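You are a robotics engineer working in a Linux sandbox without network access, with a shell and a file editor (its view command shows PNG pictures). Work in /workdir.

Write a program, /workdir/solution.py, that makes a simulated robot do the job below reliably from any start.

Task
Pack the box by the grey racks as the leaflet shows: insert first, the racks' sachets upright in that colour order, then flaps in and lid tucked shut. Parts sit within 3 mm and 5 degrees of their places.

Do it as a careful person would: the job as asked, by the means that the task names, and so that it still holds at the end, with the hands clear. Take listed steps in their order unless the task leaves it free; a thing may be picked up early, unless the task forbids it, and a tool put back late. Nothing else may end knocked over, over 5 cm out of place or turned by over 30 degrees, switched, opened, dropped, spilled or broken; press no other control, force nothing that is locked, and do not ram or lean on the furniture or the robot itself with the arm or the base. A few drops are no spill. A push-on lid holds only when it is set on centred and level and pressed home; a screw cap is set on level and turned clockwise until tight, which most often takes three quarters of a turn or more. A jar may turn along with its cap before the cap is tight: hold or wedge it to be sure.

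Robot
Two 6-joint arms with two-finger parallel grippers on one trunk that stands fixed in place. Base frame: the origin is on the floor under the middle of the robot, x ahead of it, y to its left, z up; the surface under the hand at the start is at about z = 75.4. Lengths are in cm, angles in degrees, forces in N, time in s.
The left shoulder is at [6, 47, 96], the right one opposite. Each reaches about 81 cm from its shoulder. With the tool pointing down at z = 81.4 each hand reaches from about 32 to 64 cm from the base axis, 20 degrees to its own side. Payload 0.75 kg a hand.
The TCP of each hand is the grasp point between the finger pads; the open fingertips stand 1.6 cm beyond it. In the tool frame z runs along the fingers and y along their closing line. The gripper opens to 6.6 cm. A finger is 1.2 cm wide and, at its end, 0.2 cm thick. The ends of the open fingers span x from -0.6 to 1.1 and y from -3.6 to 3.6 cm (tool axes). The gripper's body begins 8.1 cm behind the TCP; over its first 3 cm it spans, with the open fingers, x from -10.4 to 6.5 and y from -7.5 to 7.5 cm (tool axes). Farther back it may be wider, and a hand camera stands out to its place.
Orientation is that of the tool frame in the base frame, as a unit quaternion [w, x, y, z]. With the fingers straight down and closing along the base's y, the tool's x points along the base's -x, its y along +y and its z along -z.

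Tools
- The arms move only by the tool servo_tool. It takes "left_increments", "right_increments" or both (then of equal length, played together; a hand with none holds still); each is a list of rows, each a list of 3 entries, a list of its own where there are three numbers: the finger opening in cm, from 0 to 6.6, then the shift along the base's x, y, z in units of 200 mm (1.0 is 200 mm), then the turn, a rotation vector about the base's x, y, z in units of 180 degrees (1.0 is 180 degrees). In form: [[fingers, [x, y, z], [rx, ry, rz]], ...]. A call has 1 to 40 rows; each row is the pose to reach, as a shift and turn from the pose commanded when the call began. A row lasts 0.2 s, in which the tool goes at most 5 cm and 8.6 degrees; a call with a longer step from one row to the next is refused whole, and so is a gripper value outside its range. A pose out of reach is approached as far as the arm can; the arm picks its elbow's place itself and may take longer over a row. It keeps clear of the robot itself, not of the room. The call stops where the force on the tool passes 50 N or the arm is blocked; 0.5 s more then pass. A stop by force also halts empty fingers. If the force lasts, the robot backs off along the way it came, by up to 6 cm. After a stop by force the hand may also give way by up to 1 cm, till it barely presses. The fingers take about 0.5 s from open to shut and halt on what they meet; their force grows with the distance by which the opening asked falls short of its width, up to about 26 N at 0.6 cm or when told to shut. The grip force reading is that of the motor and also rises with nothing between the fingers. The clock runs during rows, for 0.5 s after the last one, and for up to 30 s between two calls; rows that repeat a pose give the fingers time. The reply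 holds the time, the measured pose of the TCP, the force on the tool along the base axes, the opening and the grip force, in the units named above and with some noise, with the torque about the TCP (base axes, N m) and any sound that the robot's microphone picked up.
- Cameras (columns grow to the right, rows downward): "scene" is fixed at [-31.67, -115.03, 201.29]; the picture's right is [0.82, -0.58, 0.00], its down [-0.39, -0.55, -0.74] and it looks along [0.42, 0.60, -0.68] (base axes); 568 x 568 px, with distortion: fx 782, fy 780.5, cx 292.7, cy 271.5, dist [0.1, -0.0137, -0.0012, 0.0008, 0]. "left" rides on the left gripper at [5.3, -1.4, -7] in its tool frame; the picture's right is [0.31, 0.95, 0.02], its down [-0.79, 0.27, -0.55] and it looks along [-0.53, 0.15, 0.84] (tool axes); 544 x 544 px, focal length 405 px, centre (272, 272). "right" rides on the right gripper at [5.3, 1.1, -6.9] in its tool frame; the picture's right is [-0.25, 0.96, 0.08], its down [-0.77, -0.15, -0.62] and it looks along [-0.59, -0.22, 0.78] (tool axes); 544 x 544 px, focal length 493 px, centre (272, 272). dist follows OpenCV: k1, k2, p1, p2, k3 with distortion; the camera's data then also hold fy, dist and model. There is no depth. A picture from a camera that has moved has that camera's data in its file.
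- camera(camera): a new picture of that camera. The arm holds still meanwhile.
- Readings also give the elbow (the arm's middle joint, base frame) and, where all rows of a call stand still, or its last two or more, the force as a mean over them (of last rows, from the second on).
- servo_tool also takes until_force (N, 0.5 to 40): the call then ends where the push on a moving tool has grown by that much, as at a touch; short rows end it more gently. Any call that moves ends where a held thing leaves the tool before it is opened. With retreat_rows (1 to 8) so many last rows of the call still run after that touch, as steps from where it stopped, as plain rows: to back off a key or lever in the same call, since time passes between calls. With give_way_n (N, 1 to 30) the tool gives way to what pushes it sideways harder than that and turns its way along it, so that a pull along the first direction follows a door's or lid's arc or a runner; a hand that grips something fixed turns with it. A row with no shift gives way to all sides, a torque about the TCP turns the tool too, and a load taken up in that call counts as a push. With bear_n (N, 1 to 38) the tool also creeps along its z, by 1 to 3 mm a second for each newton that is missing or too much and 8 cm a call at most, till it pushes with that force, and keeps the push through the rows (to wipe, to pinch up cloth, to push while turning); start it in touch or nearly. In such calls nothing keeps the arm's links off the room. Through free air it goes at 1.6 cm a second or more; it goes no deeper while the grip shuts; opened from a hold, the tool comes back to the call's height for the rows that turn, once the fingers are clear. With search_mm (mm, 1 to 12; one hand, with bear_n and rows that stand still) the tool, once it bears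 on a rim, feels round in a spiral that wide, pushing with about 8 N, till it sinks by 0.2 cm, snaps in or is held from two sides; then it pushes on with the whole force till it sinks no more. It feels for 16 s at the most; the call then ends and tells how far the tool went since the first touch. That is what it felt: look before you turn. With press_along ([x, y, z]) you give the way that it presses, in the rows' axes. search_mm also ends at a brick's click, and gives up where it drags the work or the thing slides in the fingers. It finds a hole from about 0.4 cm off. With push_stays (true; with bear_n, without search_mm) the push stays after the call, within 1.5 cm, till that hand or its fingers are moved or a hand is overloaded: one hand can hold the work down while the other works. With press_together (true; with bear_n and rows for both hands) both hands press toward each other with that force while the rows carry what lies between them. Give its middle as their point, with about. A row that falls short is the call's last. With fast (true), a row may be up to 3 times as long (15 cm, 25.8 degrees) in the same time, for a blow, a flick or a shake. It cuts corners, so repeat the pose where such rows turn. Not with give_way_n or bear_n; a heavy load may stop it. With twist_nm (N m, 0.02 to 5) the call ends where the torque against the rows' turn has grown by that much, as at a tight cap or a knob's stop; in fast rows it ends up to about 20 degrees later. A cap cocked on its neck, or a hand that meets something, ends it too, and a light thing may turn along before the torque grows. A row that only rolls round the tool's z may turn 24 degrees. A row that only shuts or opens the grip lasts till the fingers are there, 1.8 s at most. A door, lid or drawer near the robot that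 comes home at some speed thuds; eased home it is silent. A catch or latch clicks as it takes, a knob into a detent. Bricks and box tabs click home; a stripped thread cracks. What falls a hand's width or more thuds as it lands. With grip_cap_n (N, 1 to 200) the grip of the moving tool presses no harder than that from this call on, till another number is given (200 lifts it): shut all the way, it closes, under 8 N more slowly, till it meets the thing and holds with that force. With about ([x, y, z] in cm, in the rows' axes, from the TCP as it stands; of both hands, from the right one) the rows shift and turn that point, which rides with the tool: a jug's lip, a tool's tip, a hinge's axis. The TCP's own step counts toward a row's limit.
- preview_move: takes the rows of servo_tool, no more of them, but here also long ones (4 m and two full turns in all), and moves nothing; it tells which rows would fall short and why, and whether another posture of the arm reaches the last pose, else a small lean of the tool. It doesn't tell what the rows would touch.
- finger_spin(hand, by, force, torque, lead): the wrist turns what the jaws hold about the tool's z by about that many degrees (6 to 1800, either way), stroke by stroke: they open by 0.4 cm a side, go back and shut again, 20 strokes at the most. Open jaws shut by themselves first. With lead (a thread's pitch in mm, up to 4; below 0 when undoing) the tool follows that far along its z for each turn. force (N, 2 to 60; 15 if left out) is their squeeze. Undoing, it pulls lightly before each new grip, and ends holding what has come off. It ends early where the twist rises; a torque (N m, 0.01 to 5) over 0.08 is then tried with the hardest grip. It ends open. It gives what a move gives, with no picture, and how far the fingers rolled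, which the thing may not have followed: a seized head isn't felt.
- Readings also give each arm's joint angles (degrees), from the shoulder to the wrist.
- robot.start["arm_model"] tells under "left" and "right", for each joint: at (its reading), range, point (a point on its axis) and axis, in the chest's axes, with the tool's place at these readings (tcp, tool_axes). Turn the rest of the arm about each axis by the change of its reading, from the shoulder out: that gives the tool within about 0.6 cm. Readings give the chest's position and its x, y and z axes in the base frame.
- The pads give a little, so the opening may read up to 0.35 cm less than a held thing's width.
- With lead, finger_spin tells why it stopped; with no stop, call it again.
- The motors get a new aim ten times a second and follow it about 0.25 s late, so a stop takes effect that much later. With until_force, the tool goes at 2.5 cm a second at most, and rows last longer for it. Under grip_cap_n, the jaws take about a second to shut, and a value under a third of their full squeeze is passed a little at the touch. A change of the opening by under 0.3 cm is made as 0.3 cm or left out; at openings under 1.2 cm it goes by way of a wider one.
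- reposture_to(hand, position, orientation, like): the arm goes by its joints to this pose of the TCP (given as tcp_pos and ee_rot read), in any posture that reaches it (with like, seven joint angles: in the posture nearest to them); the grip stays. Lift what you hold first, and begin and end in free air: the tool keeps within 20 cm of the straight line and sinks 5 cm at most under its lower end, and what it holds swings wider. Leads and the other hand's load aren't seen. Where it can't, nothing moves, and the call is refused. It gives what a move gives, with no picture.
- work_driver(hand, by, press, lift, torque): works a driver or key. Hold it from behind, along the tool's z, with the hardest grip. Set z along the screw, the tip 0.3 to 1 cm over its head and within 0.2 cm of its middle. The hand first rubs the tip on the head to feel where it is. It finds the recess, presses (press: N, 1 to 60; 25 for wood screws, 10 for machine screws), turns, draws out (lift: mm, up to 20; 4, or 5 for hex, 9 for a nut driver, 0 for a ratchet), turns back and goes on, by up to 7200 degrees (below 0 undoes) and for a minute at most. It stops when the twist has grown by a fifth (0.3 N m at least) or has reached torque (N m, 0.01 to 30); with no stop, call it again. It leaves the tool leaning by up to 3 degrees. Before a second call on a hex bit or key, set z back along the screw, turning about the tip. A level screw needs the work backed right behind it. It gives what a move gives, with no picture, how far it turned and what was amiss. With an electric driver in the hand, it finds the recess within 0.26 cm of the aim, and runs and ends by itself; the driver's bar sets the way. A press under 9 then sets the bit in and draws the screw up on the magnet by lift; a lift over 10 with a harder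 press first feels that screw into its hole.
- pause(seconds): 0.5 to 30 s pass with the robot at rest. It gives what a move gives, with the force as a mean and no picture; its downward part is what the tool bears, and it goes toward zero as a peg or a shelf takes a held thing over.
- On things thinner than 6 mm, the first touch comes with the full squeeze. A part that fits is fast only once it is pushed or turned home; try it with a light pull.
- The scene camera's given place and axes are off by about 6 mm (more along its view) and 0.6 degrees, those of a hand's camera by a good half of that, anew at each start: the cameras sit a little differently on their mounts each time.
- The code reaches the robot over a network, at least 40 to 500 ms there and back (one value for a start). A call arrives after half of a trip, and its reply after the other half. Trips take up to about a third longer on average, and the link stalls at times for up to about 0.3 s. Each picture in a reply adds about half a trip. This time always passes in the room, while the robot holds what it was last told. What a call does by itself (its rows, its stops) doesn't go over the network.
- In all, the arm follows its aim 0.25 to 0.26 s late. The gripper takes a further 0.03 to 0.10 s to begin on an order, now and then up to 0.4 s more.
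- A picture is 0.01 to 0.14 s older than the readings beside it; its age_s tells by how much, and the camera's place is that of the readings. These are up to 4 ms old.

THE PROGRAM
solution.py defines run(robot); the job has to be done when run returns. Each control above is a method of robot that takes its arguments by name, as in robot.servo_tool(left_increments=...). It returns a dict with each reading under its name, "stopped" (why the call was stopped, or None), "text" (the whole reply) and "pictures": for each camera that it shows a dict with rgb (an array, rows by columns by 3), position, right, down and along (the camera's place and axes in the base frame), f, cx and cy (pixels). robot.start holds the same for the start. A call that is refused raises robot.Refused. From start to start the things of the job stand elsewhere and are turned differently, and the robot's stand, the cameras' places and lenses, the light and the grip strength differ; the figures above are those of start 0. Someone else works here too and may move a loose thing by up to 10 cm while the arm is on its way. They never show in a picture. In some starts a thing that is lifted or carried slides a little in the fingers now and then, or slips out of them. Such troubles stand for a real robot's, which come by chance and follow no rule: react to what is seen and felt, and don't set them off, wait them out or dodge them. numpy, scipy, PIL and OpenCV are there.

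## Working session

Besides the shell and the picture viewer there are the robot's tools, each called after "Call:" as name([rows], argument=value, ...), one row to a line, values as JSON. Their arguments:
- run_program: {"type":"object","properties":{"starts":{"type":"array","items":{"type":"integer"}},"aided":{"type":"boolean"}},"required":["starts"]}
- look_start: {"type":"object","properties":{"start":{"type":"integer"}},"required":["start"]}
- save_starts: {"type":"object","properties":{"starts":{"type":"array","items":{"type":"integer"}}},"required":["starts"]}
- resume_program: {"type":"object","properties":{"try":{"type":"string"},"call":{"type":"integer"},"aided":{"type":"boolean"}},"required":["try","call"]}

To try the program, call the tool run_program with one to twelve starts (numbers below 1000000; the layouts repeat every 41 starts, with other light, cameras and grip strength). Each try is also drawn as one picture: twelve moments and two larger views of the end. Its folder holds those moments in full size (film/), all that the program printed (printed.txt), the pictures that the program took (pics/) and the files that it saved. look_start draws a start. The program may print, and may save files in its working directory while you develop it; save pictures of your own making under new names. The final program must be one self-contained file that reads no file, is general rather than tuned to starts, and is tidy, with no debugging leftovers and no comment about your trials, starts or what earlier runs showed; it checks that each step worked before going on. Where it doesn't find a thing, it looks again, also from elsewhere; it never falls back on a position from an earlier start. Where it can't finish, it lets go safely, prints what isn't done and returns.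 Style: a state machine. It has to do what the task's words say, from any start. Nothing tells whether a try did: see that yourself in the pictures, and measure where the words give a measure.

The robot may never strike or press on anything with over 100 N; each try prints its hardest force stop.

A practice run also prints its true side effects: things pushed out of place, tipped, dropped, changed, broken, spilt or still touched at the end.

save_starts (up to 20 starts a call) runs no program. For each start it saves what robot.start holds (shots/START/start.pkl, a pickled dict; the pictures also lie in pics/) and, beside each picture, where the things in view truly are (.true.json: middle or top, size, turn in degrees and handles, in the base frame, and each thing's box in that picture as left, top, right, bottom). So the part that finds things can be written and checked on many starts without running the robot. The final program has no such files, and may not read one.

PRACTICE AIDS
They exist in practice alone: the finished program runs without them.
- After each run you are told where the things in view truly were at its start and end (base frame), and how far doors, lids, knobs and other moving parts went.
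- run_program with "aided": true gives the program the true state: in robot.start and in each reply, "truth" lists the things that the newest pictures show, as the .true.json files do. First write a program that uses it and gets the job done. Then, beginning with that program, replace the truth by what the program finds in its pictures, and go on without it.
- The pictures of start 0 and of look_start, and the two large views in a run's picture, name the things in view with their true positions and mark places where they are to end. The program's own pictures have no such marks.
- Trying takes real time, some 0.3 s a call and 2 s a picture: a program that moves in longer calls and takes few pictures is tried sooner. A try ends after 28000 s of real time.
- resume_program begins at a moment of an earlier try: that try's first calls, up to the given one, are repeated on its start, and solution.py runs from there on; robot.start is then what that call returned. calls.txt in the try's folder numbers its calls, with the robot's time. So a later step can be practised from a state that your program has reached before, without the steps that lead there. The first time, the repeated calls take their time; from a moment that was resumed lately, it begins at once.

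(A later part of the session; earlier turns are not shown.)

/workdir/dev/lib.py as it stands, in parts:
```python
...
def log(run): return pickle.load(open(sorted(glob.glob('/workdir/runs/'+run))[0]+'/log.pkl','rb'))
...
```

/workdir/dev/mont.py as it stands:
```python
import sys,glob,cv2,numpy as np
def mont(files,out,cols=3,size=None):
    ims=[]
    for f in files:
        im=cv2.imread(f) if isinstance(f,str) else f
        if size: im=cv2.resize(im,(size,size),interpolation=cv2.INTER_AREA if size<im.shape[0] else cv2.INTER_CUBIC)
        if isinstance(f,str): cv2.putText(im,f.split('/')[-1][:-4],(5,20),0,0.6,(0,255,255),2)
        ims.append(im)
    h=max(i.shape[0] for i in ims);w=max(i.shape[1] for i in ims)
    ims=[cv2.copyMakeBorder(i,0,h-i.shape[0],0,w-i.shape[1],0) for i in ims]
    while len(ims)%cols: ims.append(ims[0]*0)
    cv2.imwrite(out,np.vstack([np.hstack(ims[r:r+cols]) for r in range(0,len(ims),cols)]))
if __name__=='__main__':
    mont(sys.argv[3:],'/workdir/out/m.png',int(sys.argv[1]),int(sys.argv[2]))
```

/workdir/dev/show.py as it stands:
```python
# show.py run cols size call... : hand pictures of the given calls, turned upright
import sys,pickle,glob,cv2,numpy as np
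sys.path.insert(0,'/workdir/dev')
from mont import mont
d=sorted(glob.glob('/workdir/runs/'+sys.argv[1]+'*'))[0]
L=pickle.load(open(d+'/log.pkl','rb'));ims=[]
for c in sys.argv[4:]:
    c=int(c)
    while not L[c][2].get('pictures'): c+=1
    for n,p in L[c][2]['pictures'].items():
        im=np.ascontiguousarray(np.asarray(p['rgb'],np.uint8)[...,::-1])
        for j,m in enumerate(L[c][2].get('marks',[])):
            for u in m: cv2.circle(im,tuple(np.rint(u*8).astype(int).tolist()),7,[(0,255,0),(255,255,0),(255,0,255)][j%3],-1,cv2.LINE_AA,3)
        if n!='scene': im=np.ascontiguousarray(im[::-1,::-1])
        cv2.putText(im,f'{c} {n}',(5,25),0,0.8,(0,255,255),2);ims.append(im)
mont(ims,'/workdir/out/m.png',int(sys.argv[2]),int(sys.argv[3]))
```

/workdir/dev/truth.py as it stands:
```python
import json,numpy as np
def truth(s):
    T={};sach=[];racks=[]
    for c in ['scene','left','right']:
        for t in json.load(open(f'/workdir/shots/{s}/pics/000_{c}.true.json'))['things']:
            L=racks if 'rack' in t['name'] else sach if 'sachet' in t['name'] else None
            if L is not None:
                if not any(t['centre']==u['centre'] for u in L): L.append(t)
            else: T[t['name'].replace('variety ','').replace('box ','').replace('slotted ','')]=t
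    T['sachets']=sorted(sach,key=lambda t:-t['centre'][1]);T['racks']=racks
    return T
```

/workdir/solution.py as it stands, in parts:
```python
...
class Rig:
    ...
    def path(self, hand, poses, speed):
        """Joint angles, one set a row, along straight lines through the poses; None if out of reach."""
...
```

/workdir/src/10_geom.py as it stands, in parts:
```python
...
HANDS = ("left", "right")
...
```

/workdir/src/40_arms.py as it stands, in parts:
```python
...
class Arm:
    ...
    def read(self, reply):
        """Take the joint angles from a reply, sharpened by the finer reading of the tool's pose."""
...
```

Call:
run_program(starts=[25,5,10,0], aided=true)

```text
start 25: the program ran to its end; ended at 698 s after 440 calls; force stops 0; side effects: none; picture: runs/038_start25/film.png
truly, at the start (base frame, cm): variety box middle [40.2, 0.7, 79.0], turned -93.0 degrees; slotted insert middle [50.6, 18.2, 77.1], turned -110.0 degrees; orange sachet middle [37.3, -18.9, 79.5]; orange sachet middle [33.7, 15.9, 79.5]; lemon sachet middle [38.1, -24.9, 79.5]; lemon sachet middle [33.1, 18.9, 79.5]; apple sachet middle [34.4, 13.0, 79.5]; apple sachet middle [31.7, 24.8, 79.5]; berry sachet middle [37.2, -15.8, 79.5]; berry sachet middle [37.2, -12.8, 79.5]; grape sachet middle [37.3, -21.9, 79.5]; grape sachet middle [32.4, 21.9, 79.5]; variety box left dust flap middle [40.9, 8.1, 83.3], turned to 118.0 degrees (shut 0.0, open 150.0); variety box right dust flap middle [40.0, -6.6, 83.3], turned to 118.0 degrees (shut 0.0, open 150.0); variety box tuck flap middle [49.3, 0.2, 92.3], turned to 62.0 degrees (shut 10.0, open 80.0); variety box lid middle [47.4, 0.3, 87.0], turned to 115.0 degrees (shut 0.0, open 115.0)
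truly, at the end (base frame, cm): variety box middle [37.0, 1.2, 79.0], turned -88.0 degrees; slotted insert middle [36.9, 1.3, 77.3], turned -88.0 degrees; orange sachet middle [36.6, 5.3, 78.9]; orange sachet middle [36.8, 6.9, 79.0]; lemon sachet middle [36.8, 3.4, 79.0]; lemon sachet middle [37.0, 4.4, 79.0]; apple sachet middle [37.3, -3.5, 78.3]; apple sachet middle [37.1, -0.1, 78.9]; berry sachet middle [37.2, 0.6, 79.8]; berry sachet middle [36.8, 1.6, 80.7]; grape sachet middle [36.9, -3.4, 80.5]; grape sachet middle [37.1, -3.1, 80.0]; variety box left dust flap middle [37.0, 6.9, 82.2], turned to 0.9 degrees (shut 0.0, open 150.0); variety box lid middle [37.1, 1.2, 82.4], turned to 0.0 degrees (shut 0.0, open 115.0); variety box tuck flap middle [32.2, 1.0, 81.4], turned to 10.0 degrees (shut 10.0, open 80.0); variety box right dust flap middle [37.5, -4.4, 82.2], turned to 0.9 degrees (shut 0.0, open 150.0)
truly, parts that move: variety box left dust flap turns from 0 (shut) to 150 (open) degrees: 118 at the start, -0 to 118.1 on the way, 0.9 at the end; variety box right dust flap turns from 0 (shut) to 150 (open) degrees: 118 at the start, -0 to 118 on the way, 0.9 at the end; variety box tuck flap turns from 10 (shut) to 80 (open) degrees: 62 at the start, -6 to 62 on the way, 10 at the end; variety box lid turns from 0 (shut) to 115 (open) degrees: 115 at the start, -0 to 115.4 on the way, 0 at the end

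start 5: the program ran to its end; ended at 126 s after 75 calls; force stops 0; side effects: none; picture: runs/038_start5/film.png
truly, at the start (base frame, cm): variety box middle [39.1, 8.9, 78.4], turned -103.0 degrees; slotted insert middle [49.8, 29.7, 76.5], turned -96.0 degrees; orange sachet middle [36.3, -18.8, 78.8]; orange sachet middle [38.7, -7.2, 78.8]; lemon sachet middle [38.0, -13.2, 78.8]; lemon sachet middle [38.2, 26.6, 78.8]; apple sachet middle [37.5, 35.4, 78.8]; apple sachet middle [36.6, -15.8, 78.8]; berry sachet middle [38.7, 32.5, 78.8]; berry sachet middle [37.6, 23.5, 78.8]; grape sachet middle [38.0, 29.5, 78.8]; grape sachet middle [38.0, -10.1, 78.8]; variety box tuck flap middle [47.7, 6.9, 91.4], turned to 62.0 degrees (shut 10.0, open 80.0); variety box right dust flap middle [37.7, 1.8, 82.6], turned to 118.0 degrees (shut 0.0, open 150.0); variety box lid middle [45.9, 7.3, 86.1], turned to 115.0 degrees (shut 0.0, open 115.0); variety box left dust flap middle [40.9, 15.8, 82.6], turned to 118.0 degrees (shut 0.0, open 150.0)
truly, at the end (base frame, cm): variety box middle [39.3, 5.5, 78.4], turned -66.0 degrees; slotted insert middle [39.2, 5.4, 76.7], turned -65.0 degrees; orange sachet middle [36.3, -18.8, 78.8]; orange sachet middle [38.7, -7.2, 78.8]; lemon sachet middle [38.0, -13.2, 78.8]; lemon sachet middle [38.2, 26.6, 78.8]; apple sachet middle [37.5, 35.4, 78.8]; apple sachet middle [36.6, -15.8, 78.8]; berry sachet middle [38.7, 32.5, 78.8]; berry sachet middle [37.6, 23.5, 78.8]; grape sachet middle [38.0, 29.5, 78.8]; grape sachet middle [38.0, -10.1, 78.8]; variety box lid middle [45.7, 8.4, 86.1], turned to 115.1 degrees (shut 0.0, open 115.0); variety box right dust flap middle [42.5, -1.0, 82.6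], turned to 118.0 degrees (shut 0.0, open 150.0); variety box tuck flap middle [47.4, 9.2, 91.4], turned to 62.0 degrees (shut 10.0, open 80.0); variety box left dust flap middle [36.5, 12.2, 82.6], turned to 118.0 degrees (shut 0.0, open 150.0)
truly, parts that move: variety box tuck flap turns from 10 (shut) to 80 (open) degrees: 62 at the start, 62 to 62 on the way, 62 at the end; variety box right dust flap turns from 0 (shut) to 150 (open) degrees: 118 at the start, 118 to 118 on the way, 118 at the end; variety box lid turns from 0 (shut) to 115 (open) degrees: 115 at the start, 115 to 115.1 on the way, 115.1 at the end; variety box left dust flap turns from 0 (shut) to 150 (open) degrees: 118 at the start, 118 to 118 on the way, 118 at the end
product((24, 27, 21), [yaw_of(scene.box)], (-15, -8, 0)))
               ^^^^^^^^^^^^^^^^^^^^^^^^^^^^^^^^^^^^^^^^^^^^^^^^^^^^^^^^^^^^^^^^^^^
  File "solution.py", line 1164, in face
    raise Trouble(f"the {hand} hand has no room for a view")
<run_path>.Trouble: the left hand has no room for a view

start 10: the program ran to its end; ended at 39 s after 21 calls; force stops 0; side effects: none; picture: runs/038_start10/film.png
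truly, at the start (base frame, cm): variety box middle [46.9, -1.5, 78.2], turned -104.0 degrees; slotted insert middle [54.4, 17.9, 76.2], turned -97.0 degrees; orange sachet middle [38.3, -30.9, 78.7]; orange sachet middle [37.5, 11.6, 78.7]; lemon sachet middle [38.4, 20.9, 78.7]; lemon sachet middle [37.3, -21.6, 78.7]; apple sachet middle [37.2, 8.5, 78.7]; apple sachet middle [37.3, -18.5, 78.7]; berry sachet middle [38.1, 17.8, 78.7]; berry sachet middle [37.4, -24.7, 78.7]; grape sachet middle [37.8, 14.7, 78.7]; grape sachet middle [37.5, -27.8, 78.7]; variety box right dust flap middle [45.3, -9.0, 82.6], turned to 118.0 degrees (shut 0.0, open 150.0); sachet rack middle [37.4, -24.7, 76.3], turned -88.0 degrees; variety box tuck flap middle [56.0, -3.8, 91.9], turned to 62.0 degrees (shut 10.0, open 80.0); variety box lid middle [54.1, -3.3, 86.4], turned to 115.0 degrees (shut 0.0, open 115.0)
truly, at the end (base frame, cm): variety box middle [46.9, -1.5, 78.2], turned -104.0 degrees; slotted insert middle [54.4, 17.9, 76.2], turned -97.0 degrees; orange sachet middle [38.3, -30.9, 78.7]; orange sachet middle [37.5, 11.6, 78.7]; lemon sachet middle [38.4, 20.9, 78.7]; lemon sachet middle [37.3, -21.6, 78.7]; apple sachet middle [37.2, 8.5, 78.7]; berry sachet middle [38.1, 17.8, 78.7]; berry sachet middle [37.4, -24.7, 78.7]; grape sachet middle [37.8, 14.7, 78.7]; grape sachet middle [37.5, -27.8, 78.7]; sachet rack middle [37.8, 14.7, 76.3], turned -96.0 degrees; variety box left dust flap middle [49.0, 5.8, 82.6], turned to 118.0 degrees (shut 0.0, open 150.0); leaflet middle [53.0, -36.1, 90.5], turned -91.0 degrees; variety box right dust flap middle [45.3, -9.0, 82.6], turned to 118.0 degrees (shut 0.0, open 150.0); variety box tuck flap middle [56.0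, -3.8, 91.9], turned to 62.0 degrees (shut 10.0, open 80.0)
truly, parts that move: variety box right dust flap turns from 0 (shut) to 150 (open) degrees: 118 at the start, 118 to 118 on the way, 118 at the end; variety box tuck flap turns from 10 (shut) to 80 (open) degrees: 62 at the start, 62 to 62 on the way, 62 at the end; variety box lid turns from 0 (shut) to 115 (open) degrees: 115 at the start, 115 to 115 on the way, 115 at the end; variety box left dust flap turns from 0 (shut) to 150 (open) degrees: 118 at the start, 118 to 118 on the way, 118 at the end
~~~~^^
  File "solution.py", line 1651, in run
    state = getattr(self, state)()
  File "solution.py", line 1323, in survey
    order = scene.read_leaflet()
  File "solution.py", line 1283, in read_leaflet
    raise Trouble("the leaflet can't be read")
<run_path>.Trouble: the leaflet can't be read

start 0: the program ran to its end; ended at 644 s after 427 calls; force stops 0; side effects: none; picture: runs/038_start0/film.png
truly, at the start (base frame, cm): variety box middle [42.1, -5.0, 78.7], turned -96.0 degrees; slotted insert middle [48.4, 19.1, 76.7], turned 73.0 degrees; orange sachet middle [34.6, 16.8, 79.1]; orange sachet middle [32.5, -28.4, 79.1]; lemon sachet middle [35.6, 19.8, 79.1]; lemon sachet middle [31.4, -31.3, 79.1]; apple sachet middle [34.8, -22.6, 79.1]; apple sachet middle [33.7, -25.5, 79.1]; berry sachet middle [37.6, 25.7, 79.1]; berry sachet middle [35.9, -19.7, 79.1]; grape sachet middle [33.6, 13.9, 79.1]; grape sachet middle [37.5, 22.4, 79.1]; variety box left dust flap middle [43.1, 2.5, 83.1], turned to 118.0 degrees (shut 0.0, open 150.0); variety box right dust flap middle [41.5, -12.6, 83.1], turned to 118.0 degrees (shut 0.0, open 150.0); variety box tuck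 flap middle [51.3, -6.0, 92.4], turned to 62.0 degrees (shut 10.0, open 80.0); variety box lid middle [49.4, -5.8, 86.8], turned to 115.0 degrees (shut 0.0, open 115.0)
truly, at the end (base frame, cm): variety box middle [36.5, 3.8, 78.7], turned -96.0 degrees; slotted insert middle [36.4, 3.7, 76.9], turned 84.0 degrees; orange sachet middle [37.1, 9.2, 78.7]; orange sachet middle [37.1, 8.0, 78.7]; lemon sachet middle [36.8, 6.7, 78.7]; lemon sachet middle [36.7, 5.5, 78.7]; apple sachet middle [36.6, 4.1, 78.7]; apple sachet middle [36.4, 2.9, 78.7]; berry sachet middle [36.4, 1.6, 78.7]; berry sachet middle [36.2, 0.5, 78.7]; grape sachet middle [36.0, -2.0, 78.7]; grape sachet middle [36.1, -0.6, 78.7]; variety box left dust flap middle [37.4, 9.5, 82.0], turned to 0.9 degrees (shut 0.0, open 150.0); variety box lid middle [36.6, 3.8, 82.1], turned to -0.0 degrees (shut 0.0, open 115.0); variety box tuck flap middle [31.6, 4.3, 81.2], turned to 10.0 degrees (shut 10.0, open 80.0); variety box right dust flap middle [36.1, -2.0, 82.0], turned to 0.9 degrees (shut 0.0, open 150.0)
truly, parts that move: variety box left dust flap turns from 0 (shut) to 150 (open) degrees: 118 at the start, -0 to 118 on the way, 0.9 at the end; variety box right dust flap turns from 0 (shut) to 150 (open) degrees: 118 at the start, 0.9 to 118 on the way, 0.9 at the end; variety box tuck flap turns from 10 (shut) to 80 (open) degrees: 62 at the start, -5.2 to 62 on the way, 10 at the end; variety box lid turns from 0 (shut) to 115 (open) degrees: 115 at the start, -0 to 115.4 on the way, -0 at the end
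```

```bash
cd /workdir; grep -E "set_sachet|TRACE (above|open)|SACHETS|STOP|TEXT|TIGHT" runs/038_start0/notes.txt | head -38 | cut -c1-200; sed -n '/== fold_flaps/,$p' runs/038_start0/notes.txt | grep -E "TELL|==|real" | sed -n '/tuck_lid/,$p' | cut -c1-120
```

```text
[93 150s] == set_sachet 0 left
[100 157s]   TRACE above ctl [0.14 0.19 3.16 0.35] true [-0.    0.36  6.52 -6.87] prev [0 0] [35.1, 1.4, 78.7] -91.00 0
[105 162s]   TRACE open ctl [-0.03  0.02  0.44  0.  ] true [-0.4  -0.15  3.32 -6.7 ] prev [0 0] [35.3, 1.5, 78.7] -91.00 0
[120 186s] == set_sachet 1 right
[129 197s]   TRACE above ctl [ 0.11 -0.17  3.38 -0.21] true [ 0.43 -0.56  6.22 17.92] prev [-0.15 -6.22] [35.3, 1.5, 78.7] -91.00 0
[137 207s]   TRACE open ctl [ 0.04 -0.03  0.41 -0.11] true [ 0.15 -0.06  3.32 -5.8 ] prev [-0.04 -5.72] [35.5, 1.4, 78.7] -92.00 0
[152 231s] == set_sachet 2 left
[160 240s]   TRACE above ctl [0.16 0.27 3.18 0.6 ] true [0.38 0.42 6.52 4.76] prev [0.14 4.84] [35.5, 1.4, 78.7] -92.00 0
[166 247s]   TRACE open ctl [ 0.16 -0.27  0.84 -0.29] true [-0.01  0.01  3.32 -3.36] prev [0.14 7.29] [35.5, 1.4, 78.7] -92.00 0
[184 277s] == set_sachet 3 right
[191 286s]   TRACE above ctl [ 0.03 -0.17  3.28  0.14] true [ 0.05 -0.41  6.12  6.78] prev [-0.09 -4.32] [35.5, 1.4, 78.7] -92.00 0
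[197 293s]   TRACE open ctl [ 0.18 -0.03  0.63 -0.26] true [ 0.04 -0.01  3.32 -0.56] prev [ 0.01 -1.91] [35.5, 1.4, 78.7] -92.00 0
[211 313s] == set_sachet 4 right
[217 320s]   TRACE above ctl [-0.13  0.01  3.1   0.18] true [-0.22 -0.05  6.42 -4.27] prev [-0.01  0.7 ] [35.5, 1.4, 78.7] -92.00 0
[220 325s]   TRACE open ctl [-0.06 -0.05  0.56  0.01] true [-0.01 -0.14  3.32 -7.66] prev [-0.01  0.7 ] [35.5, 1.4, 78.7] -92.00 0
[234 343s] == set_sachet 5 right
[241 351s]   TRACE above ctl [-0.03 -0.26  3.07 -0.08] true [-0.07 -0.26  6.32 -7.62] prev [-0.14 -7.12] [35.5, 1.4, 78.7] -92.00 0
[246 357s]   TRACE open ctl [-0.03  0.17  0.59  0.36] true [ 0.13 -0.06  3.32 -2.56] prev [-0.04 -6.18] [35.5, 1.4, 78.7] -92.00 0
[262 383s] == set_sachet 6 left
[269 391s]   TRACE above ctl [-0.04  0.1   3.35 -0.21] true [-0.03  0.11  6.62  5.54] prev [ 0.04 -1.3 ] [35.5, 1.4, 78.7] -92.00 0
[277 400s]   TRACE open ctl [ 0.2  -0.32  0.93 -0.2 ] true [ 0.37 -0.07  3.32 -6.66] prev [ 0.04 -0.6 ] [35.5, 1.4, 78.7] -92.00 0
[292 426s] == set_sachet 7 right
[301 435s]   TRACE above ctl [-0.17  0.01  3.18 -0.11] true [-0.18 -0.22  6.32 -4.81] prev [-0.07 -6.66] [35.5, 1.4, 78.7] -92.00 0
[309 444s]   TRACE open ctl [-0.11  0.03  0.66  0.14] true [ 0.12 -0.11  3.32 -6.2 ] prev [ 0.03 -3.72] [35.5, 1.4, 78.7] -92.00 0
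[324 468s] == set_sachet 8 left
[332 478s]   TRACE above ctl [-0.19  0.23  3.13  0.21] true [-0.05  0.37  6.52 -3.04] prev [-0.11 -5.71] [35.5, 1.4, 78.7] -92.00 0
[340 487s]   TRACE open ctl [ 0.05 -0.08  0.52  0.04] true [ 0.36 -0.02  3.32 -2.67] prev [-0.01 -2.86] [35.5, 1.4, 78.7] -92.00 0
[354 507s] == set_sachet 9 left
[362 516s]   TRACE above ctl [0.18 0.25 3.3  0.5 ] true [0.29 0.45 6.62 2.84] prev [-0.02 -2.38] [35.5, 1.4, 78.7] -92.00 0
[370 525s]   TRACE open ctl [ 0.08 -0.04  0.51 -0.01] true [-0.1   0.14  3.32  6.19] prev [0.18 7.72] [35.5, 1.2, 78.7] -92.00 0
[376 534s]   SACHETS 0(0.10 -0.04 -9) 1(0.15 -0.06 -5) 2(0.10 -0.09 -5) 3(0.04 -0.01 -3) 4(-0.01 -0.14 -9) 5(0.13 -0.06 -4) 6(0.37 -0.07 -6) 7(0.11 0.09 -2) 8(0.35 0.18 8) 9(-0.10 0.04 5) ins [ 0.   -
[382 549s]   SACHETS 0(0.21 -0.14 -9) 1(0.15 -0.06 -5) 2(0.10 -0.09 -5) 3(0.14 -0.11 -3) 4(0.09 -0.14 -8) 5(0.13 -0.06 -4) 6(0.37 -0.07 -6) 7(0.12 -0.01 -2) 8(0.35 0.18 8) 9(0.00 0.04 6) ins [ 0.   -0
[394 582s] TEXT heard: thud
[395 584s] TEXT heard: thud
[396 585s] TEXT heard: thud
[397 588s] TEXT heard: thud
[405 604s]   SACHETS 0(0.22 -0.19 -9) 1(0.17 -0.13 -5) 2(0.13 -0.17 -5) 3(0.08 -0.10 -3) 4(0.05 -0.24 -8) 5(0.20 -0.16 -4) 6(0.45 -0.16 -6) 7(0.19 -0.02 -2) 8(0.34 0.07 8) 9(-0.00 -0.01 5) ins [0.1  0
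[415 622s] TEXT heard: thud
[405 604s] == tuck_lid
[407 610s]   TELL r [-7.36 -1.46  7.77] lid 12.30 b 38.00 flaps 4.70 4.70 [36.1, 2.6, 78.7] -97.00 0 
[411 616s]   TELL l [5.46 0.67 5.8 ] lid 12.60 b 38.00 flaps 4.80 4.80 [35.9, 2.7, 78.7] -97.00 0 
[412 617s]   TELL r [-6.46 -1.46  7.65] lid 12.70 b 38.20 flaps 4.80 4.80 [35.9, 2.7, 78.7] -97.00 0 
[413 618s]   TELL r [-5.97 -1.42  7.54] lid 15.60 b 62.90 flaps 5.70 5.70 [36.1, 2.7, 78.7] -97.00 0 
[414 620s]   TELL r [-5.03 -1.26  7.72] lid 20.40 b 87.50 flaps 7.30 7.30 [36.1, 2.8, 78.7] -98.00 0 
[415 622s]   TELL r [-4.93 -1.26  6.65] lid 13.90 b 90.20 flaps 5.20 5.20 [36.1, 2.9, 78.6] -97.00 0 thud
[416 623s]   TELL r [-4.85 -1.35  6.38] lid 8.90 b 104.80 flaps 3.60 3.60 [36.1, 2.9, 78.7] -97.00 0 
[417 625s]   TELL r [-4.8  -1.26  6.35] lid 5.20 b 105.20 flaps 2.50 2.50 [36.0, 2.9, 78.7] -97.00 0 
[418 626s]   TELL r [-4.81 -1.29  6.67] lid 4.80 b 102.10 flaps 2.40 2.40 [36.1, 3.0, 78.9] -97.00 3 
[419 628s]   TELL r [-5.32 -1.19  7.2 ] lid 3.10 b 92.70 flaps 1.80 1.80 [36.0, 2.9, 78.7] -95.00 0 
[420 630s]   TELL r [-4.97 -1.45  8.18] lid 2.80 b 92.50 flaps 1.80 1.80 [36.0, 2.9, 78.7] -95.00 0 
[421 633s]   TELL l [ 7.72 10.   10.84] lid 2.90 b 92.50 flaps 1.80 1.80 [36.0, 2.9, 78.7] -95.00 0 
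[422 635s]   TELL r [-4.02 -1.33  6.73] lid -0.00 b 90.10 flaps 0.90 0.90 [36.0, 3.0, 78.7] -95.00 0 thud, thud
[423 637s]   TELL r [-4.01 -1.44  6.68] lid -0.00 b 90.00 flaps 0.90 0.90 [36.2, 3.4, 78.7] -96.00 0 
[424 639s]   TELL r [-4.07 -1.31  6.67] lid -0.00 b 90.00 flaps 0.90 0.90 [36.5, 3.7, 78.7] -96.00 0 
[425 641s]   TELL r [-4.5  -2.3  11.61] lid -0.00 b 90.00 flaps 0.90 0.90 [36.5, 3.8, 78.7] -96.00 0 
[425 641s] == check_lid
[427 644s] == done
[427 644s] real 1116.22 cpu 25.75
```

```bash
cd /workdir && grep -E "set_sachet|TRACE (above|open)|held|STOP|TEXT|TIGHT|FAIL" runs/038_start25/notes.txt | sed -n '5,45p' | cut -c1-150
```

```text
[72 120s]   held right 0.88 [-0.04  0.01  0.01 -0.23  0.2   0.21]
[93 157s] == set_sachet 0 left
[96 161s]   held 0.70 [ 0.08  0.    0.08  0.    1.   -0.  ]
[100 165s]   TRACE above ctl [-0.02 -0.    3.27 -0.16] true [ 0.1   0.12  6.53 39.99] prev [0 0] [36.5, -0.2, 79.0] -90.00 0
[105 172s]   TRACE open ctl [-0.01  0.1   0.54 -0.17] true [ 0.1   0.02  3.23 -5.51] prev [0 0] [36.5, 0.1, 79.0] -91.00 0
[120 196s] == set_sachet 1 right
[123 202s]   held 0.59 [-0.07 -0.    0.39 -0.    1.    0.  ]
[127 205s]   TRACE above ctl [-0.18 -0.18  3.14  0.15] true [-0.17 -0.54  5.93  4.44] prev [ 0.02 -5.51] [36.5, 0.1, 79.0] -91.00 0
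[132 211s]   TRACE open ctl [0.06 0.02 0.61 0.26] true [ 0.03 -0.14  3.13 -5.99] prev [0.02 4.01] [36.5, 0.1, 79.0] -91.00 0
[148 238s] == set_sachet 2 left
[151 242s]   held 0.80 [ 0.21  0.   -0.    0.    1.    0.  ]
[155 246s]   TRACE above ctl [-0.1   0.16  3.08  0.32] true [ -0.15   0.1    6.43 -89.39] prev [ -0.14 -11.75] [36.5, 0.1, 79.0] -91.00 0
[159 251s]   TRACE open ctl [ 0.02  0.02  0.43 -0.03] true [ 0.05 -0.1   3.23 -6.5 ] prev [-0.04 -4.06] [36.5, 0.1, 79.0] -91.00 0
[174 277s] == set_sachet 3 right
[177 283s]   held 0.63 [ 0.08 -0.    0.14 -0.    1.   -0.  ]
[181 286s]   TRACE above ctl [ 0.03 -0.08  3.05  0.22] true [-0.02 -0.36  6.23  4.36] prev [-0.1 -7. ] [36.5, 0.1, 79.0] -91.00 0
[188 295s]   TRACE open ctl [-0.03 -0.04  0.46 -0.31] true [-0.23 -0.06  3.23 -5.01] prev [ 0.1  -1.87] [36.5, 0.1, 79.0] -91.00 0
[203 321s] == set_sachet 4 left
[206 327s]   held 0.49 [-0.08  0.   -0.08  0.   -1.   -0.  ]
[212 332s]   TRACE above ctl [-0.04  0.34  3.12  0.42] true [-0.02  0.38  6.43  1.44] prev [-0.06 -4.01] [36.5, 0.1, 79.0] -91.00 0
[220 342s]   TRACE open ctl [ 0.18 -0.19  0.82 -0.34] true [ 0.19 -0.21  3.23 -7.99] prev [-0.06 -2.94] [36.5, 0.1, 79.0] -91.00 0
[238 373s] == set_sachet 5 left
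[241 377s]   held 0.36 [-0.21  0.    0.39  0.   -3.    0.  ]
[243 379s]   held 0.43 [ 0.08  0.   -0.54  0.    1.    0.  ]
[248 383s]   TRACE above ctl [-0.17  0.34  2.74  0.39] true [-0.2   0.42  6.13 -9.15] prev [0 0] [36.5, 0.1, 79.0] -91.00 0
[256 393s]   TRACE open ctl [0.23 0.13 0.56 0.04] true [  0.     0.32   4.63 -42.38] prev [0 0] [36.7, 0.4, 79.0] -91.00 0
[273 420s] == set_sachet 6 right
[276 424s]   held 0.73 [ 0.21  0.    0.09 -0.    3.    0.  ]
[278 426s]   held 0.67 [-0.08  0.    0.   -0.   -2.   -0.  ]
[283 430s]   TRACE above ctl [0.18 0.08 3.56 0.71] true [ 0.13 -0.03  6.63 -4.86] prev [0 0] [36.7, 0.4, 79.0] -91.00 0
[291 440s]   TRACE open ctl [ 0.12 -0.1   0.67 -0.18] true [ -0.07   0.06   5.23 -33.03] prev [0 0] [36.7, 0.4, 79.0] -91.00 0
[309 470s] == set_sachet 7 right
[312 474s]   held 0.43 [-0.29 -0.    0.38  0.   -3.   -0.  ]
[317 478s]   TRACE above ctl [-0.03 -0.02  3.52  0.14] true [-0.04 -0.3   6.53 -6.99] prev [-0.13 88.34] [36.7, 0.4, 79.0] -91.00 0
[322 486s]   TRACE open ctl [-0.24  0.08  0.21  0.23] true [] prev [ -0.43 -47.86] [36.7, 0.4, 79.0] -91.00 0
[337 511s] == set_sachet 8 left
[340 517s]   held 0.36 [-0.    0.   -0.08  0.   -1.   -0.  ]
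[344 521s]   TRACE above ctl [0.05 0.41 3.19 0.48] true [-0.03  0.54  6.63 -4.61] prev [0 0] [36.7, 0.4, 79.0] -91.00 0
[350 529s]   TRACE open ctl [-0.23  0.37  0.14  0.83] true [ 0.08 -0.35  2.63 45.01] prev [ -0.4  -30.24] [36.7, 0.4, 79.0] -91.00 0
[365 554s] == set_sachet 9 right
[368 559s]   held 0.47 [-0.12  0.   -0.07 -0.   -2.   -0.  ]
```

```bash
cd /workdir && python3 dev/show.py 038_start0 3 544 100 160 269 191 241 376; sed -n '/set_sachet 4/,/set_sachet 5/p' runs/038_start25/notes.txt | cut -c1-160 | head -14
```

```text
[203 321s] == set_sachet 4 left
[206 327s]   held 0.49 [-0.08  0.   -0.08  0.   -1.   -0.  ]
[206 327s]   measure box right 0.87 238 [-0.01  0.   -0.   -0.06  0.03 -0.06] -> [36.84  0.26 -0.43] z 75.64 k 0.978
[206 327s]   CMP sachet mine [-0.02  0.47 10.62] true-mine [-0.09  0.03  0.11]
[210 330s]   measure box left 0.88 147 [ 0.07  0.04 -0.01 -0.15 -0.17  0.06] -> [36.85  0.28 -0.41] z 75.63 k 0.978
[212 332s]   measure box left 0.87 205 [ 0.01  0.02  0.03 -0.12 -0.05 -0.05] -> [36.85  0.28 -0.43] z 75.63 k 0.977
[212 332s]   TRACE above ctl [-0.04  0.34  3.12  0.42] true [-0.02  0.38  6.43  1.44] prev [-0.06 -4.01] [36.5, 0.1, 79.0] -91.00 0
[215 336s]   TRACE settled ctl [-0.    0.08  3.13  0.31] true [-0.01  0.18  6.43  0.43] prev [-0.06 -4.01] [36.5, 0.1, 79.0] -91.00 0
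[216 338s]   TRACE low ctl [-0.14  0.09  0.55 -0.31] true [-0.11  0.08  3.93  6.74] prev [-0.06 -4.01] [36.5, 0.1, 79.0] -91.00 0
[219 341s]   TRACE settled ctl [ 0.21 -0.3   0.82 -0.53] true [ 0.19 -0.21  4.13 -6.94] prev [ 0.04 -3.27] [36.5, 0.1, 79.0] -91.00 0
[220 342s]   TRACE open ctl [ 0.18 -0.19  0.82 -0.34] true [ 0.19 -0.21  3.23 -7.99] prev [-0.06 -2.94] [36.5, 0.1, 79.0] -91.00 0
[222 345s] == check_sachet 4 left
[223 345s]   measure box right 0.88 346 [-0.03  0.01  0.01  0.03  0.08  0.05] -> [36.85  0.28 -0.39] z 75.63 k 0.978
[223 345s]   seated 0.04 [-0.68 -0.08  0.    0.    0.    0.  ]
```

View /workdir/out/m.png

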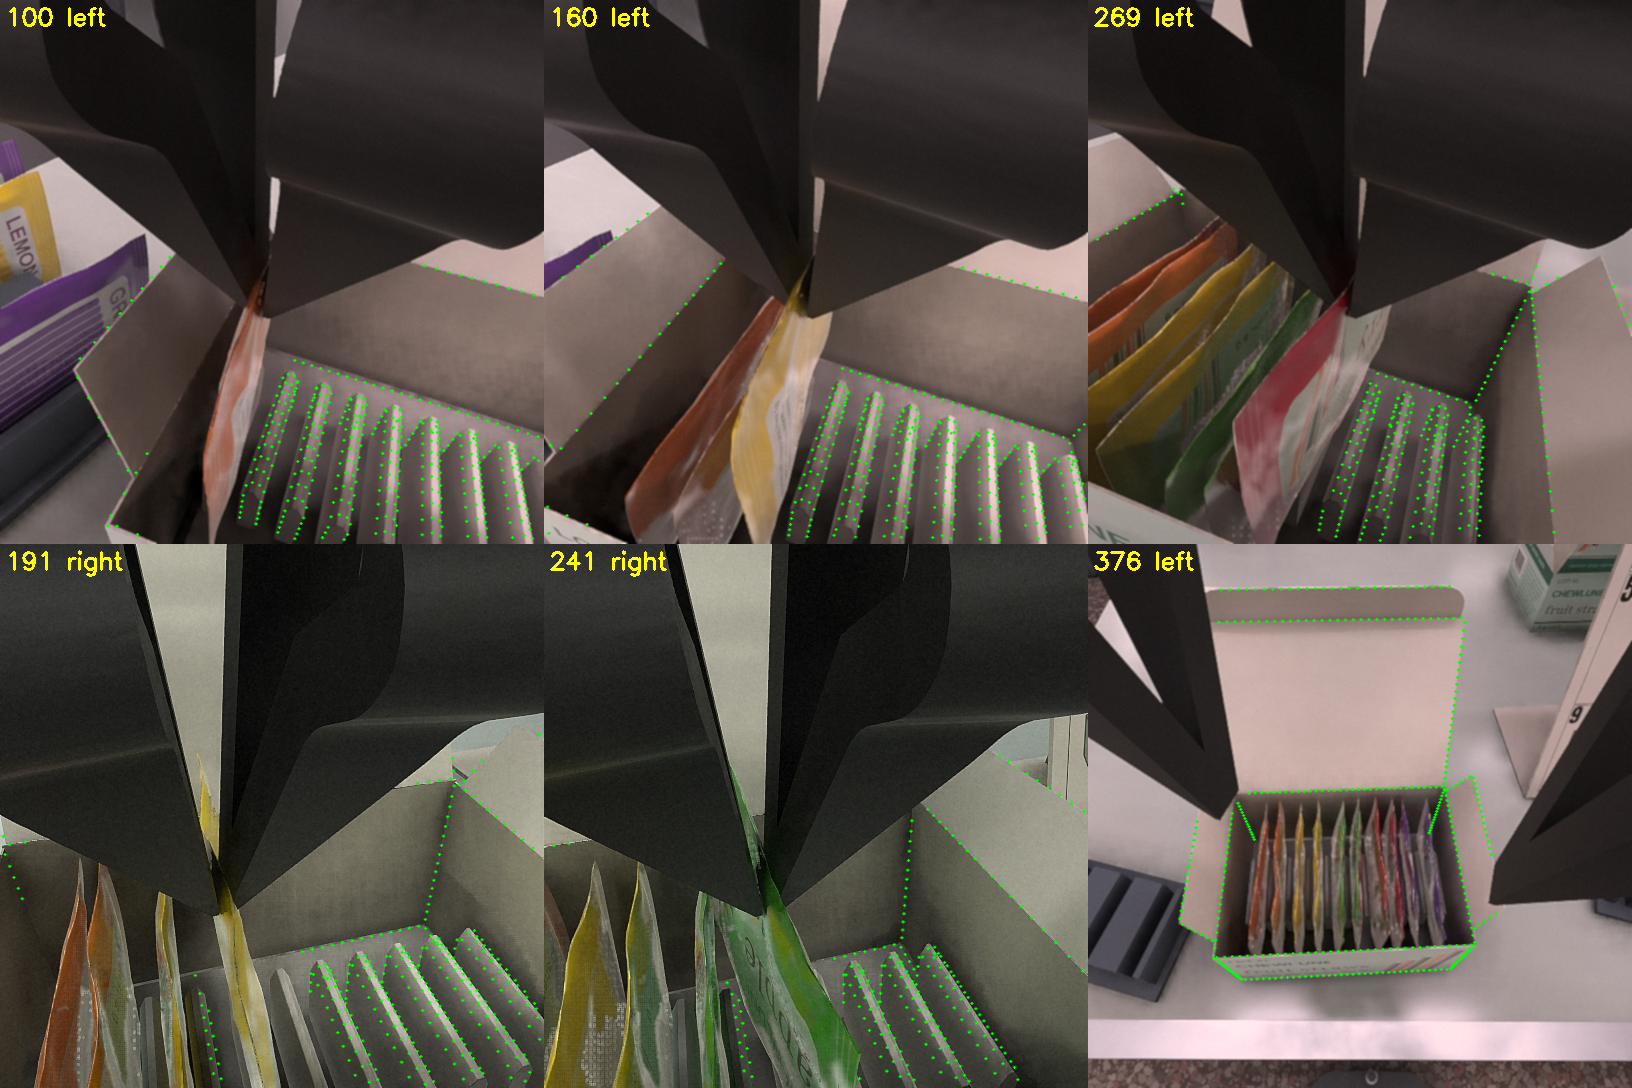

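```bash
cd /workdir && python3 - <<'EOF'
exec(open('/workdir/dev/lib.py').read())
L=log('038_start25')
for c in (200,201,212,216,217,218,219,220,221,222,223):
    r=L[c][2];T=r['truth']
    s=sorted([t for t in T if t['name']=='apple sachet'],key=lambda t:t['centre'][1])
    print(c,r.get('left_gripper_width'),r.get('left_grip_force'),r.get('left_tcp_pos'),s[0]['centre'] if s else '',s[0]['corners'] if s else '')
for run in('038_start25','038_start0'):
    L=log(run)
    print([(r[h+'_gripper_width']) for (n,k,r),(_,k0,_) in zip(L[1:],L) for h in HANDS if h+'_increments' in k and k[h+'_increments'][0][0]==.7 and k0.get(h+'_increments',[[1]])[0][0]==0])
EOF
python3 dev/show.py 038_start25 3 480 206 223 241
```

```text
200 2.05 0.0 [31.51, 24.77, 82.87] [34.4, 13.0, 79.5] [[30.0, 12.1, 77.7], [30.0, 11.9, 76.6], [38.8, 13.9, 76.6], [38.8, 14.0, 77.7]]
201 0.19 11.1 [31.54, 24.84, 82.79] [34.4, 13.0, 79.5] [[30.0, 12.1, 77.7], [30.0, 11.9, 76.6], [38.8, 13.9, 76.6], [38.8, 14.0, 77.7]]
212 None None None [36.5, 1.0, 82.2] [[32.0, 0.8, 84.0], [31.9, 0.5, 79.4], [41.0, 1.0, 85.0], [41.0, 1.3, 82.7]]
216 0.19 10.8 [36.17, 0.75, 83.03] [36.4, 0.7, 79.7] [[31.8, 0.8, 81.5], [31.8, 0.3, 76.8], [40.8, 0.3, 76.7], [40.9, 0.9, 81.3]]
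217 0.19 11.2 [35.94, 1.08, 82.53] [36.1, 0.9, 79.2] [[31.6, 0.5, 76.4], [40.6, 0.4, 76.3], [40.6, 1.2, 80.9], [31.6, 1.2, 81.0]]
218 0.19 10.7 [36.35, 0.41, 82.93] [36.5, 0.7, 79.6] [[31.9, 1.0, 76.8], [32.0, 0.4, 80.2], [41.1, 0.3, 82.4], [41.0, 1.0, 76.6]]
219 0.19 11.1 [36.5, 0.36, 83.29] [36.7, 0.6, 79.9] [[32.2, 1.0, 77.1], [32.2, 0.3, 82.8], [41.3, 0.3, 82.8], [41.2, 1.0, 77.0]]
220 0.8 0.0 [36.48, 0.47, 83.29] [36.7, 0.6, 79.0] [[32.2, 0.2, 81.9], [41.2, 0.1, 81.9], [41.3, 0.9, 76.2], [32.2, 1.0, 76.2]]
221 0.8 0.1 [36.52, 0.44, 85.43] [36.8, 0.6, 81.0] [[32.3, 0.9, 78.1], [32.3, 0.0, 83.9], [41.4, 0.3, 83.8], [41.3, 1.1, 78.1]]
222 0.8 0.1 [36.67, 0.26, 90.42] [36.8, -1.8, 78.9] [[32.2, -4.7, 78.8], [41.3, -4.7, 78.7], [41.3, 1.1, 78.8], [32.3, 1.1, 78.9]]
223 None None None [36.8, -1.8, 78.8] [[32.2, -4.7, 78.8], [41.3, -4.7, 78.7], [41.3, 1.1, 78.8], [32.3, 1.1, 78.9]]
[0.61, 0.8, 0.8, 0.61, 0.8, 0.76, 0.68, 0.68, 0.68, 0.8]
[0.62, 0.65, 0.65, 0.75, 0.81, 0.62, 0.75, 0.62, 0.62, 0.62]
```

View /workdir/out/m.png

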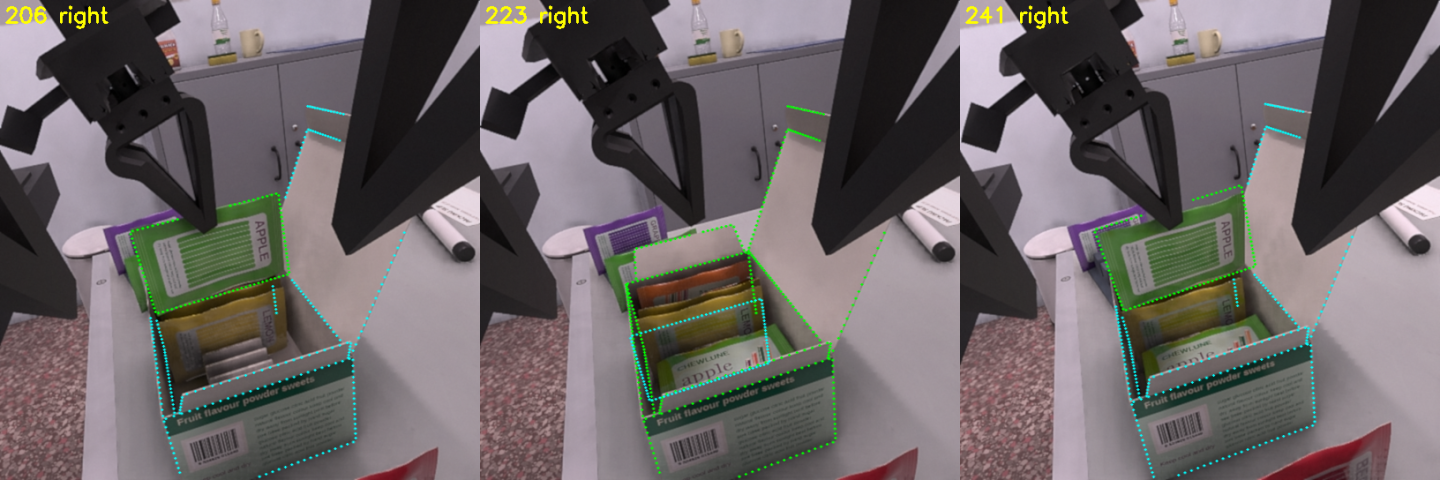

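```bash
cd /workdir && cp solution.py runs/038_start0/solution.py && cat > dev/replay.py <<'EOF'
import pickle,glob,numpy as np
class Fake:
    replay=True;Refused=RuntimeError
    def __init__(s,L): s.start=L[0][2];s.it=iter(L[1:])
    def __getattr__(s,name):
        def call(**k):
            n,_,r=next(s.it);assert n==name,(n,name);return r
        return call
def load(sol='/workdir/solution.py'):
    g={'__name__':'__main__'};exec(compile(open(sol).read(),sol,'exec'),g);return g
def play(g,run):
    L=pickle.load(open(sorted(glob.glob('/workdir/runs/'+run))[0]+'/log.pkl','rb'));g['run'](Fake(L));return L
EOF
cat > dev/an5.py <<'EOF'
import sys;sys.path.insert(0,'dev');from replay import *
np.set_printoptions(precision=2,suppress=True,linewidth=200)
for run in ('038_start0','038_start25'):
    g=load('runs/038_start0/solution.py');D=[];gb=g['Rig'].go_both
    def go_both(self,routes,speed=16.,**k):
        h=list(routes)[0];a=self.arms[h];p=self.path(h,routes[h],speed);q0=a.joints;l0=a.lead
        aims,lead=a.aims(p);r=gb(self,routes,speed=speed,**k)
        if p and not k.get('touching'): D.append((h=='left',p[-1]-q0,a.joints-p[-1],lead,l0,aims[-1]-a.joints,len(p),p[-1]-(p[-2] if len(p)>1 else q0),a.joints))
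        return r
    g['Rig'].go_both=go_both;play(g,run);pickle.dump(D,open('out/'+run+'.mv','wb'))
    for left in (1,0):
        for j in range(5):
            s=''
            for lo,hi in((.08,.3),(.3,1),(1,5),(5,200)):
              for rev in (0,1):
                e=np.array([d[2][j]*np.sign(d[3][j]) for d in D if d[0]==left and lo<abs(d[1][j])<hi and (d[3][j]*d[4][j]<0)==rev])
                s+=' %3d %5.2f±%.2f'%(len(e),e.mean(),e.std()) if len(e) else ' '*15
              s+='|'
            print(run[-2:],'RL'[left],j,s)
EOF
python3 dev/an5.py
```

```text
t0 L 0   29 -0.05±0.11   6 -0.06±0.10|   6 -0.12±0.18   6 -0.11±0.08|  10  0.12±0.50   6 -0.02±0.22|  16  0.44±0.34  16  0.13±0.40|
t0 L 1   12 -0.04±0.16  10 -0.12±0.09|  13  0.02±0.17   2  0.13±0.26|  35 -0.14±0.21  14 -0.49±0.13|  23 -0.22±0.42  23  0.17±0.66|
t0 L 2    4  0.31±0.14  15  0.37±0.36|  18 -0.07±0.28  18  0.39±0.37|  24  0.29±0.45  20  0.49±0.50|  10 -0.30±1.23  28 -0.41±1.08|
t0 L 3   11  0.06±0.32  13  0.22±0.20|  21  0.06±0.27  13  0.34±0.26|  23  0.17±0.36  16  0.48±0.57|  25  0.71±0.99  15  0.97±0.96|
t0 L 4   15  0.08±0.28  13  0.10±0.22|   9  0.07±0.41   5  0.00±0.28|  24 -0.13±0.41  10  0.11±0.36|  43  0.41±1.01  24 -0.12±1.08|
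t0 R 0   27 -0.04±0.10   5 -0.17±0.05|   5 -0.04±0.09   3 -0.08±0.10|  10 -0.02±0.65   6  0.21±0.44|  19  0.23±0.53  18  0.08±0.43|
t0 R 1    6  0.11±0.15   5 -0.15±0.06|  17 -0.04±0.17   4  0.06±0.39|  24 -0.21±0.26  15 -0.16±0.95|  28  0.10±0.67  25  0.43±0.55|
t0 R 2   10  0.16±0.24   7 -0.08±0.14|  11  0.12±0.57  12 -0.04±0.28|  31  0.25±0.47  16  0.14±0.69|  13  0.15±1.64  28 -0.44±1.29|
t0 R 3    5  0.19±0.33  10  0.23±0.19|  21  0.03±0.22   7  0.34±0.16|  24  0.11±0.48  14  0.24±0.23|  27  0.93±0.85  16  0.64±1.08|
t0 R 4    2  0.12±0.10  10  0.02±0.15|   7 -0.10±0.25   4 -0.02±0.22|  27  0.00±0.37  11 -0.13±0.29|  34  0.78±1.20  27  0.02±0.73|
25 L 0   30 -0.05±0.11   9 -0.07±0.16|   7  0.06±0.14   6 -0.04±0.13|  12 -0.01±0.50   6  0.10±0.38|  22  0.32±0.42  15  0.11±0.44|
25 L 1   15  0.05±0.17  12 -0.11±0.12|  11  0.04±0.14   4 -0.20±0.12|  36 -0.19±0.23  18 -0.04±0.95|  25 -0.08±0.79  31  0.44±0.64|
25 L 2    6  0.17±0.17   5 -0.03±0.29|  27 -0.04±0.44  16  0.02±0.39|  29  0.36±0.51  23  0.39±0.43|  15  0.75±1.96  31 -0.42±1.20|
25 L 3    8  0.12±0.21  19  0.26±0.25|  21  0.01±0.19  15  0.23±0.24|  27  0.21±0.50  20  0.29±0.33|  27  0.55±0.87  13  0.89±1.12|
25 L 4   10  0.15±0.23   9  0.16±0.26|  15 -0.10±0.29   9  0.26±0.38|  30  0.25±0.42  16  0.25±0.32|  38  0.81±1.25  25  0.14±0.96|
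25 R 0   29 -0.08±0.10   2 -0.03±0.01|   1 -1.11±0.00   7 -0.09±0.15|   9  0.41±0.25   4 -0.11±0.28|  18  0.17±0.47  18  0.10±0.56|
25 R 1   15  0.05±0.22   5  0.05±0.22|  10  0.00±0.15   4  0.08±0.23|  36 -0.21±0.27  14 -0.44±0.35|  17 -0.05±0.55  26  0.27±0.67|
25 R 2    6  0.45±0.86   6 -0.04±0.14|  25  0.12±0.47   7  0.14±0.36|  31  0.33±0.65  22  0.36±0.75|   6 -0.24±1.12  24 -0.49±0.90|
25 R 3    8  0.00±0.19  10  0.34±0.22|  23  0.06±0.28  13  0.40±0.30|  23  0.11±0.49  11  0.32±0.29|  28  0.74±0.93  10  0.73±0.44|
25 R 4    5  0.24±0.37   6 -0.03±0.23|  12 -0.03±0.42   6  0.22±0.29|  32  0.11±0.39  12  0.12±0.43|  40  0.56±0.83  15  0.13±0.82|
```

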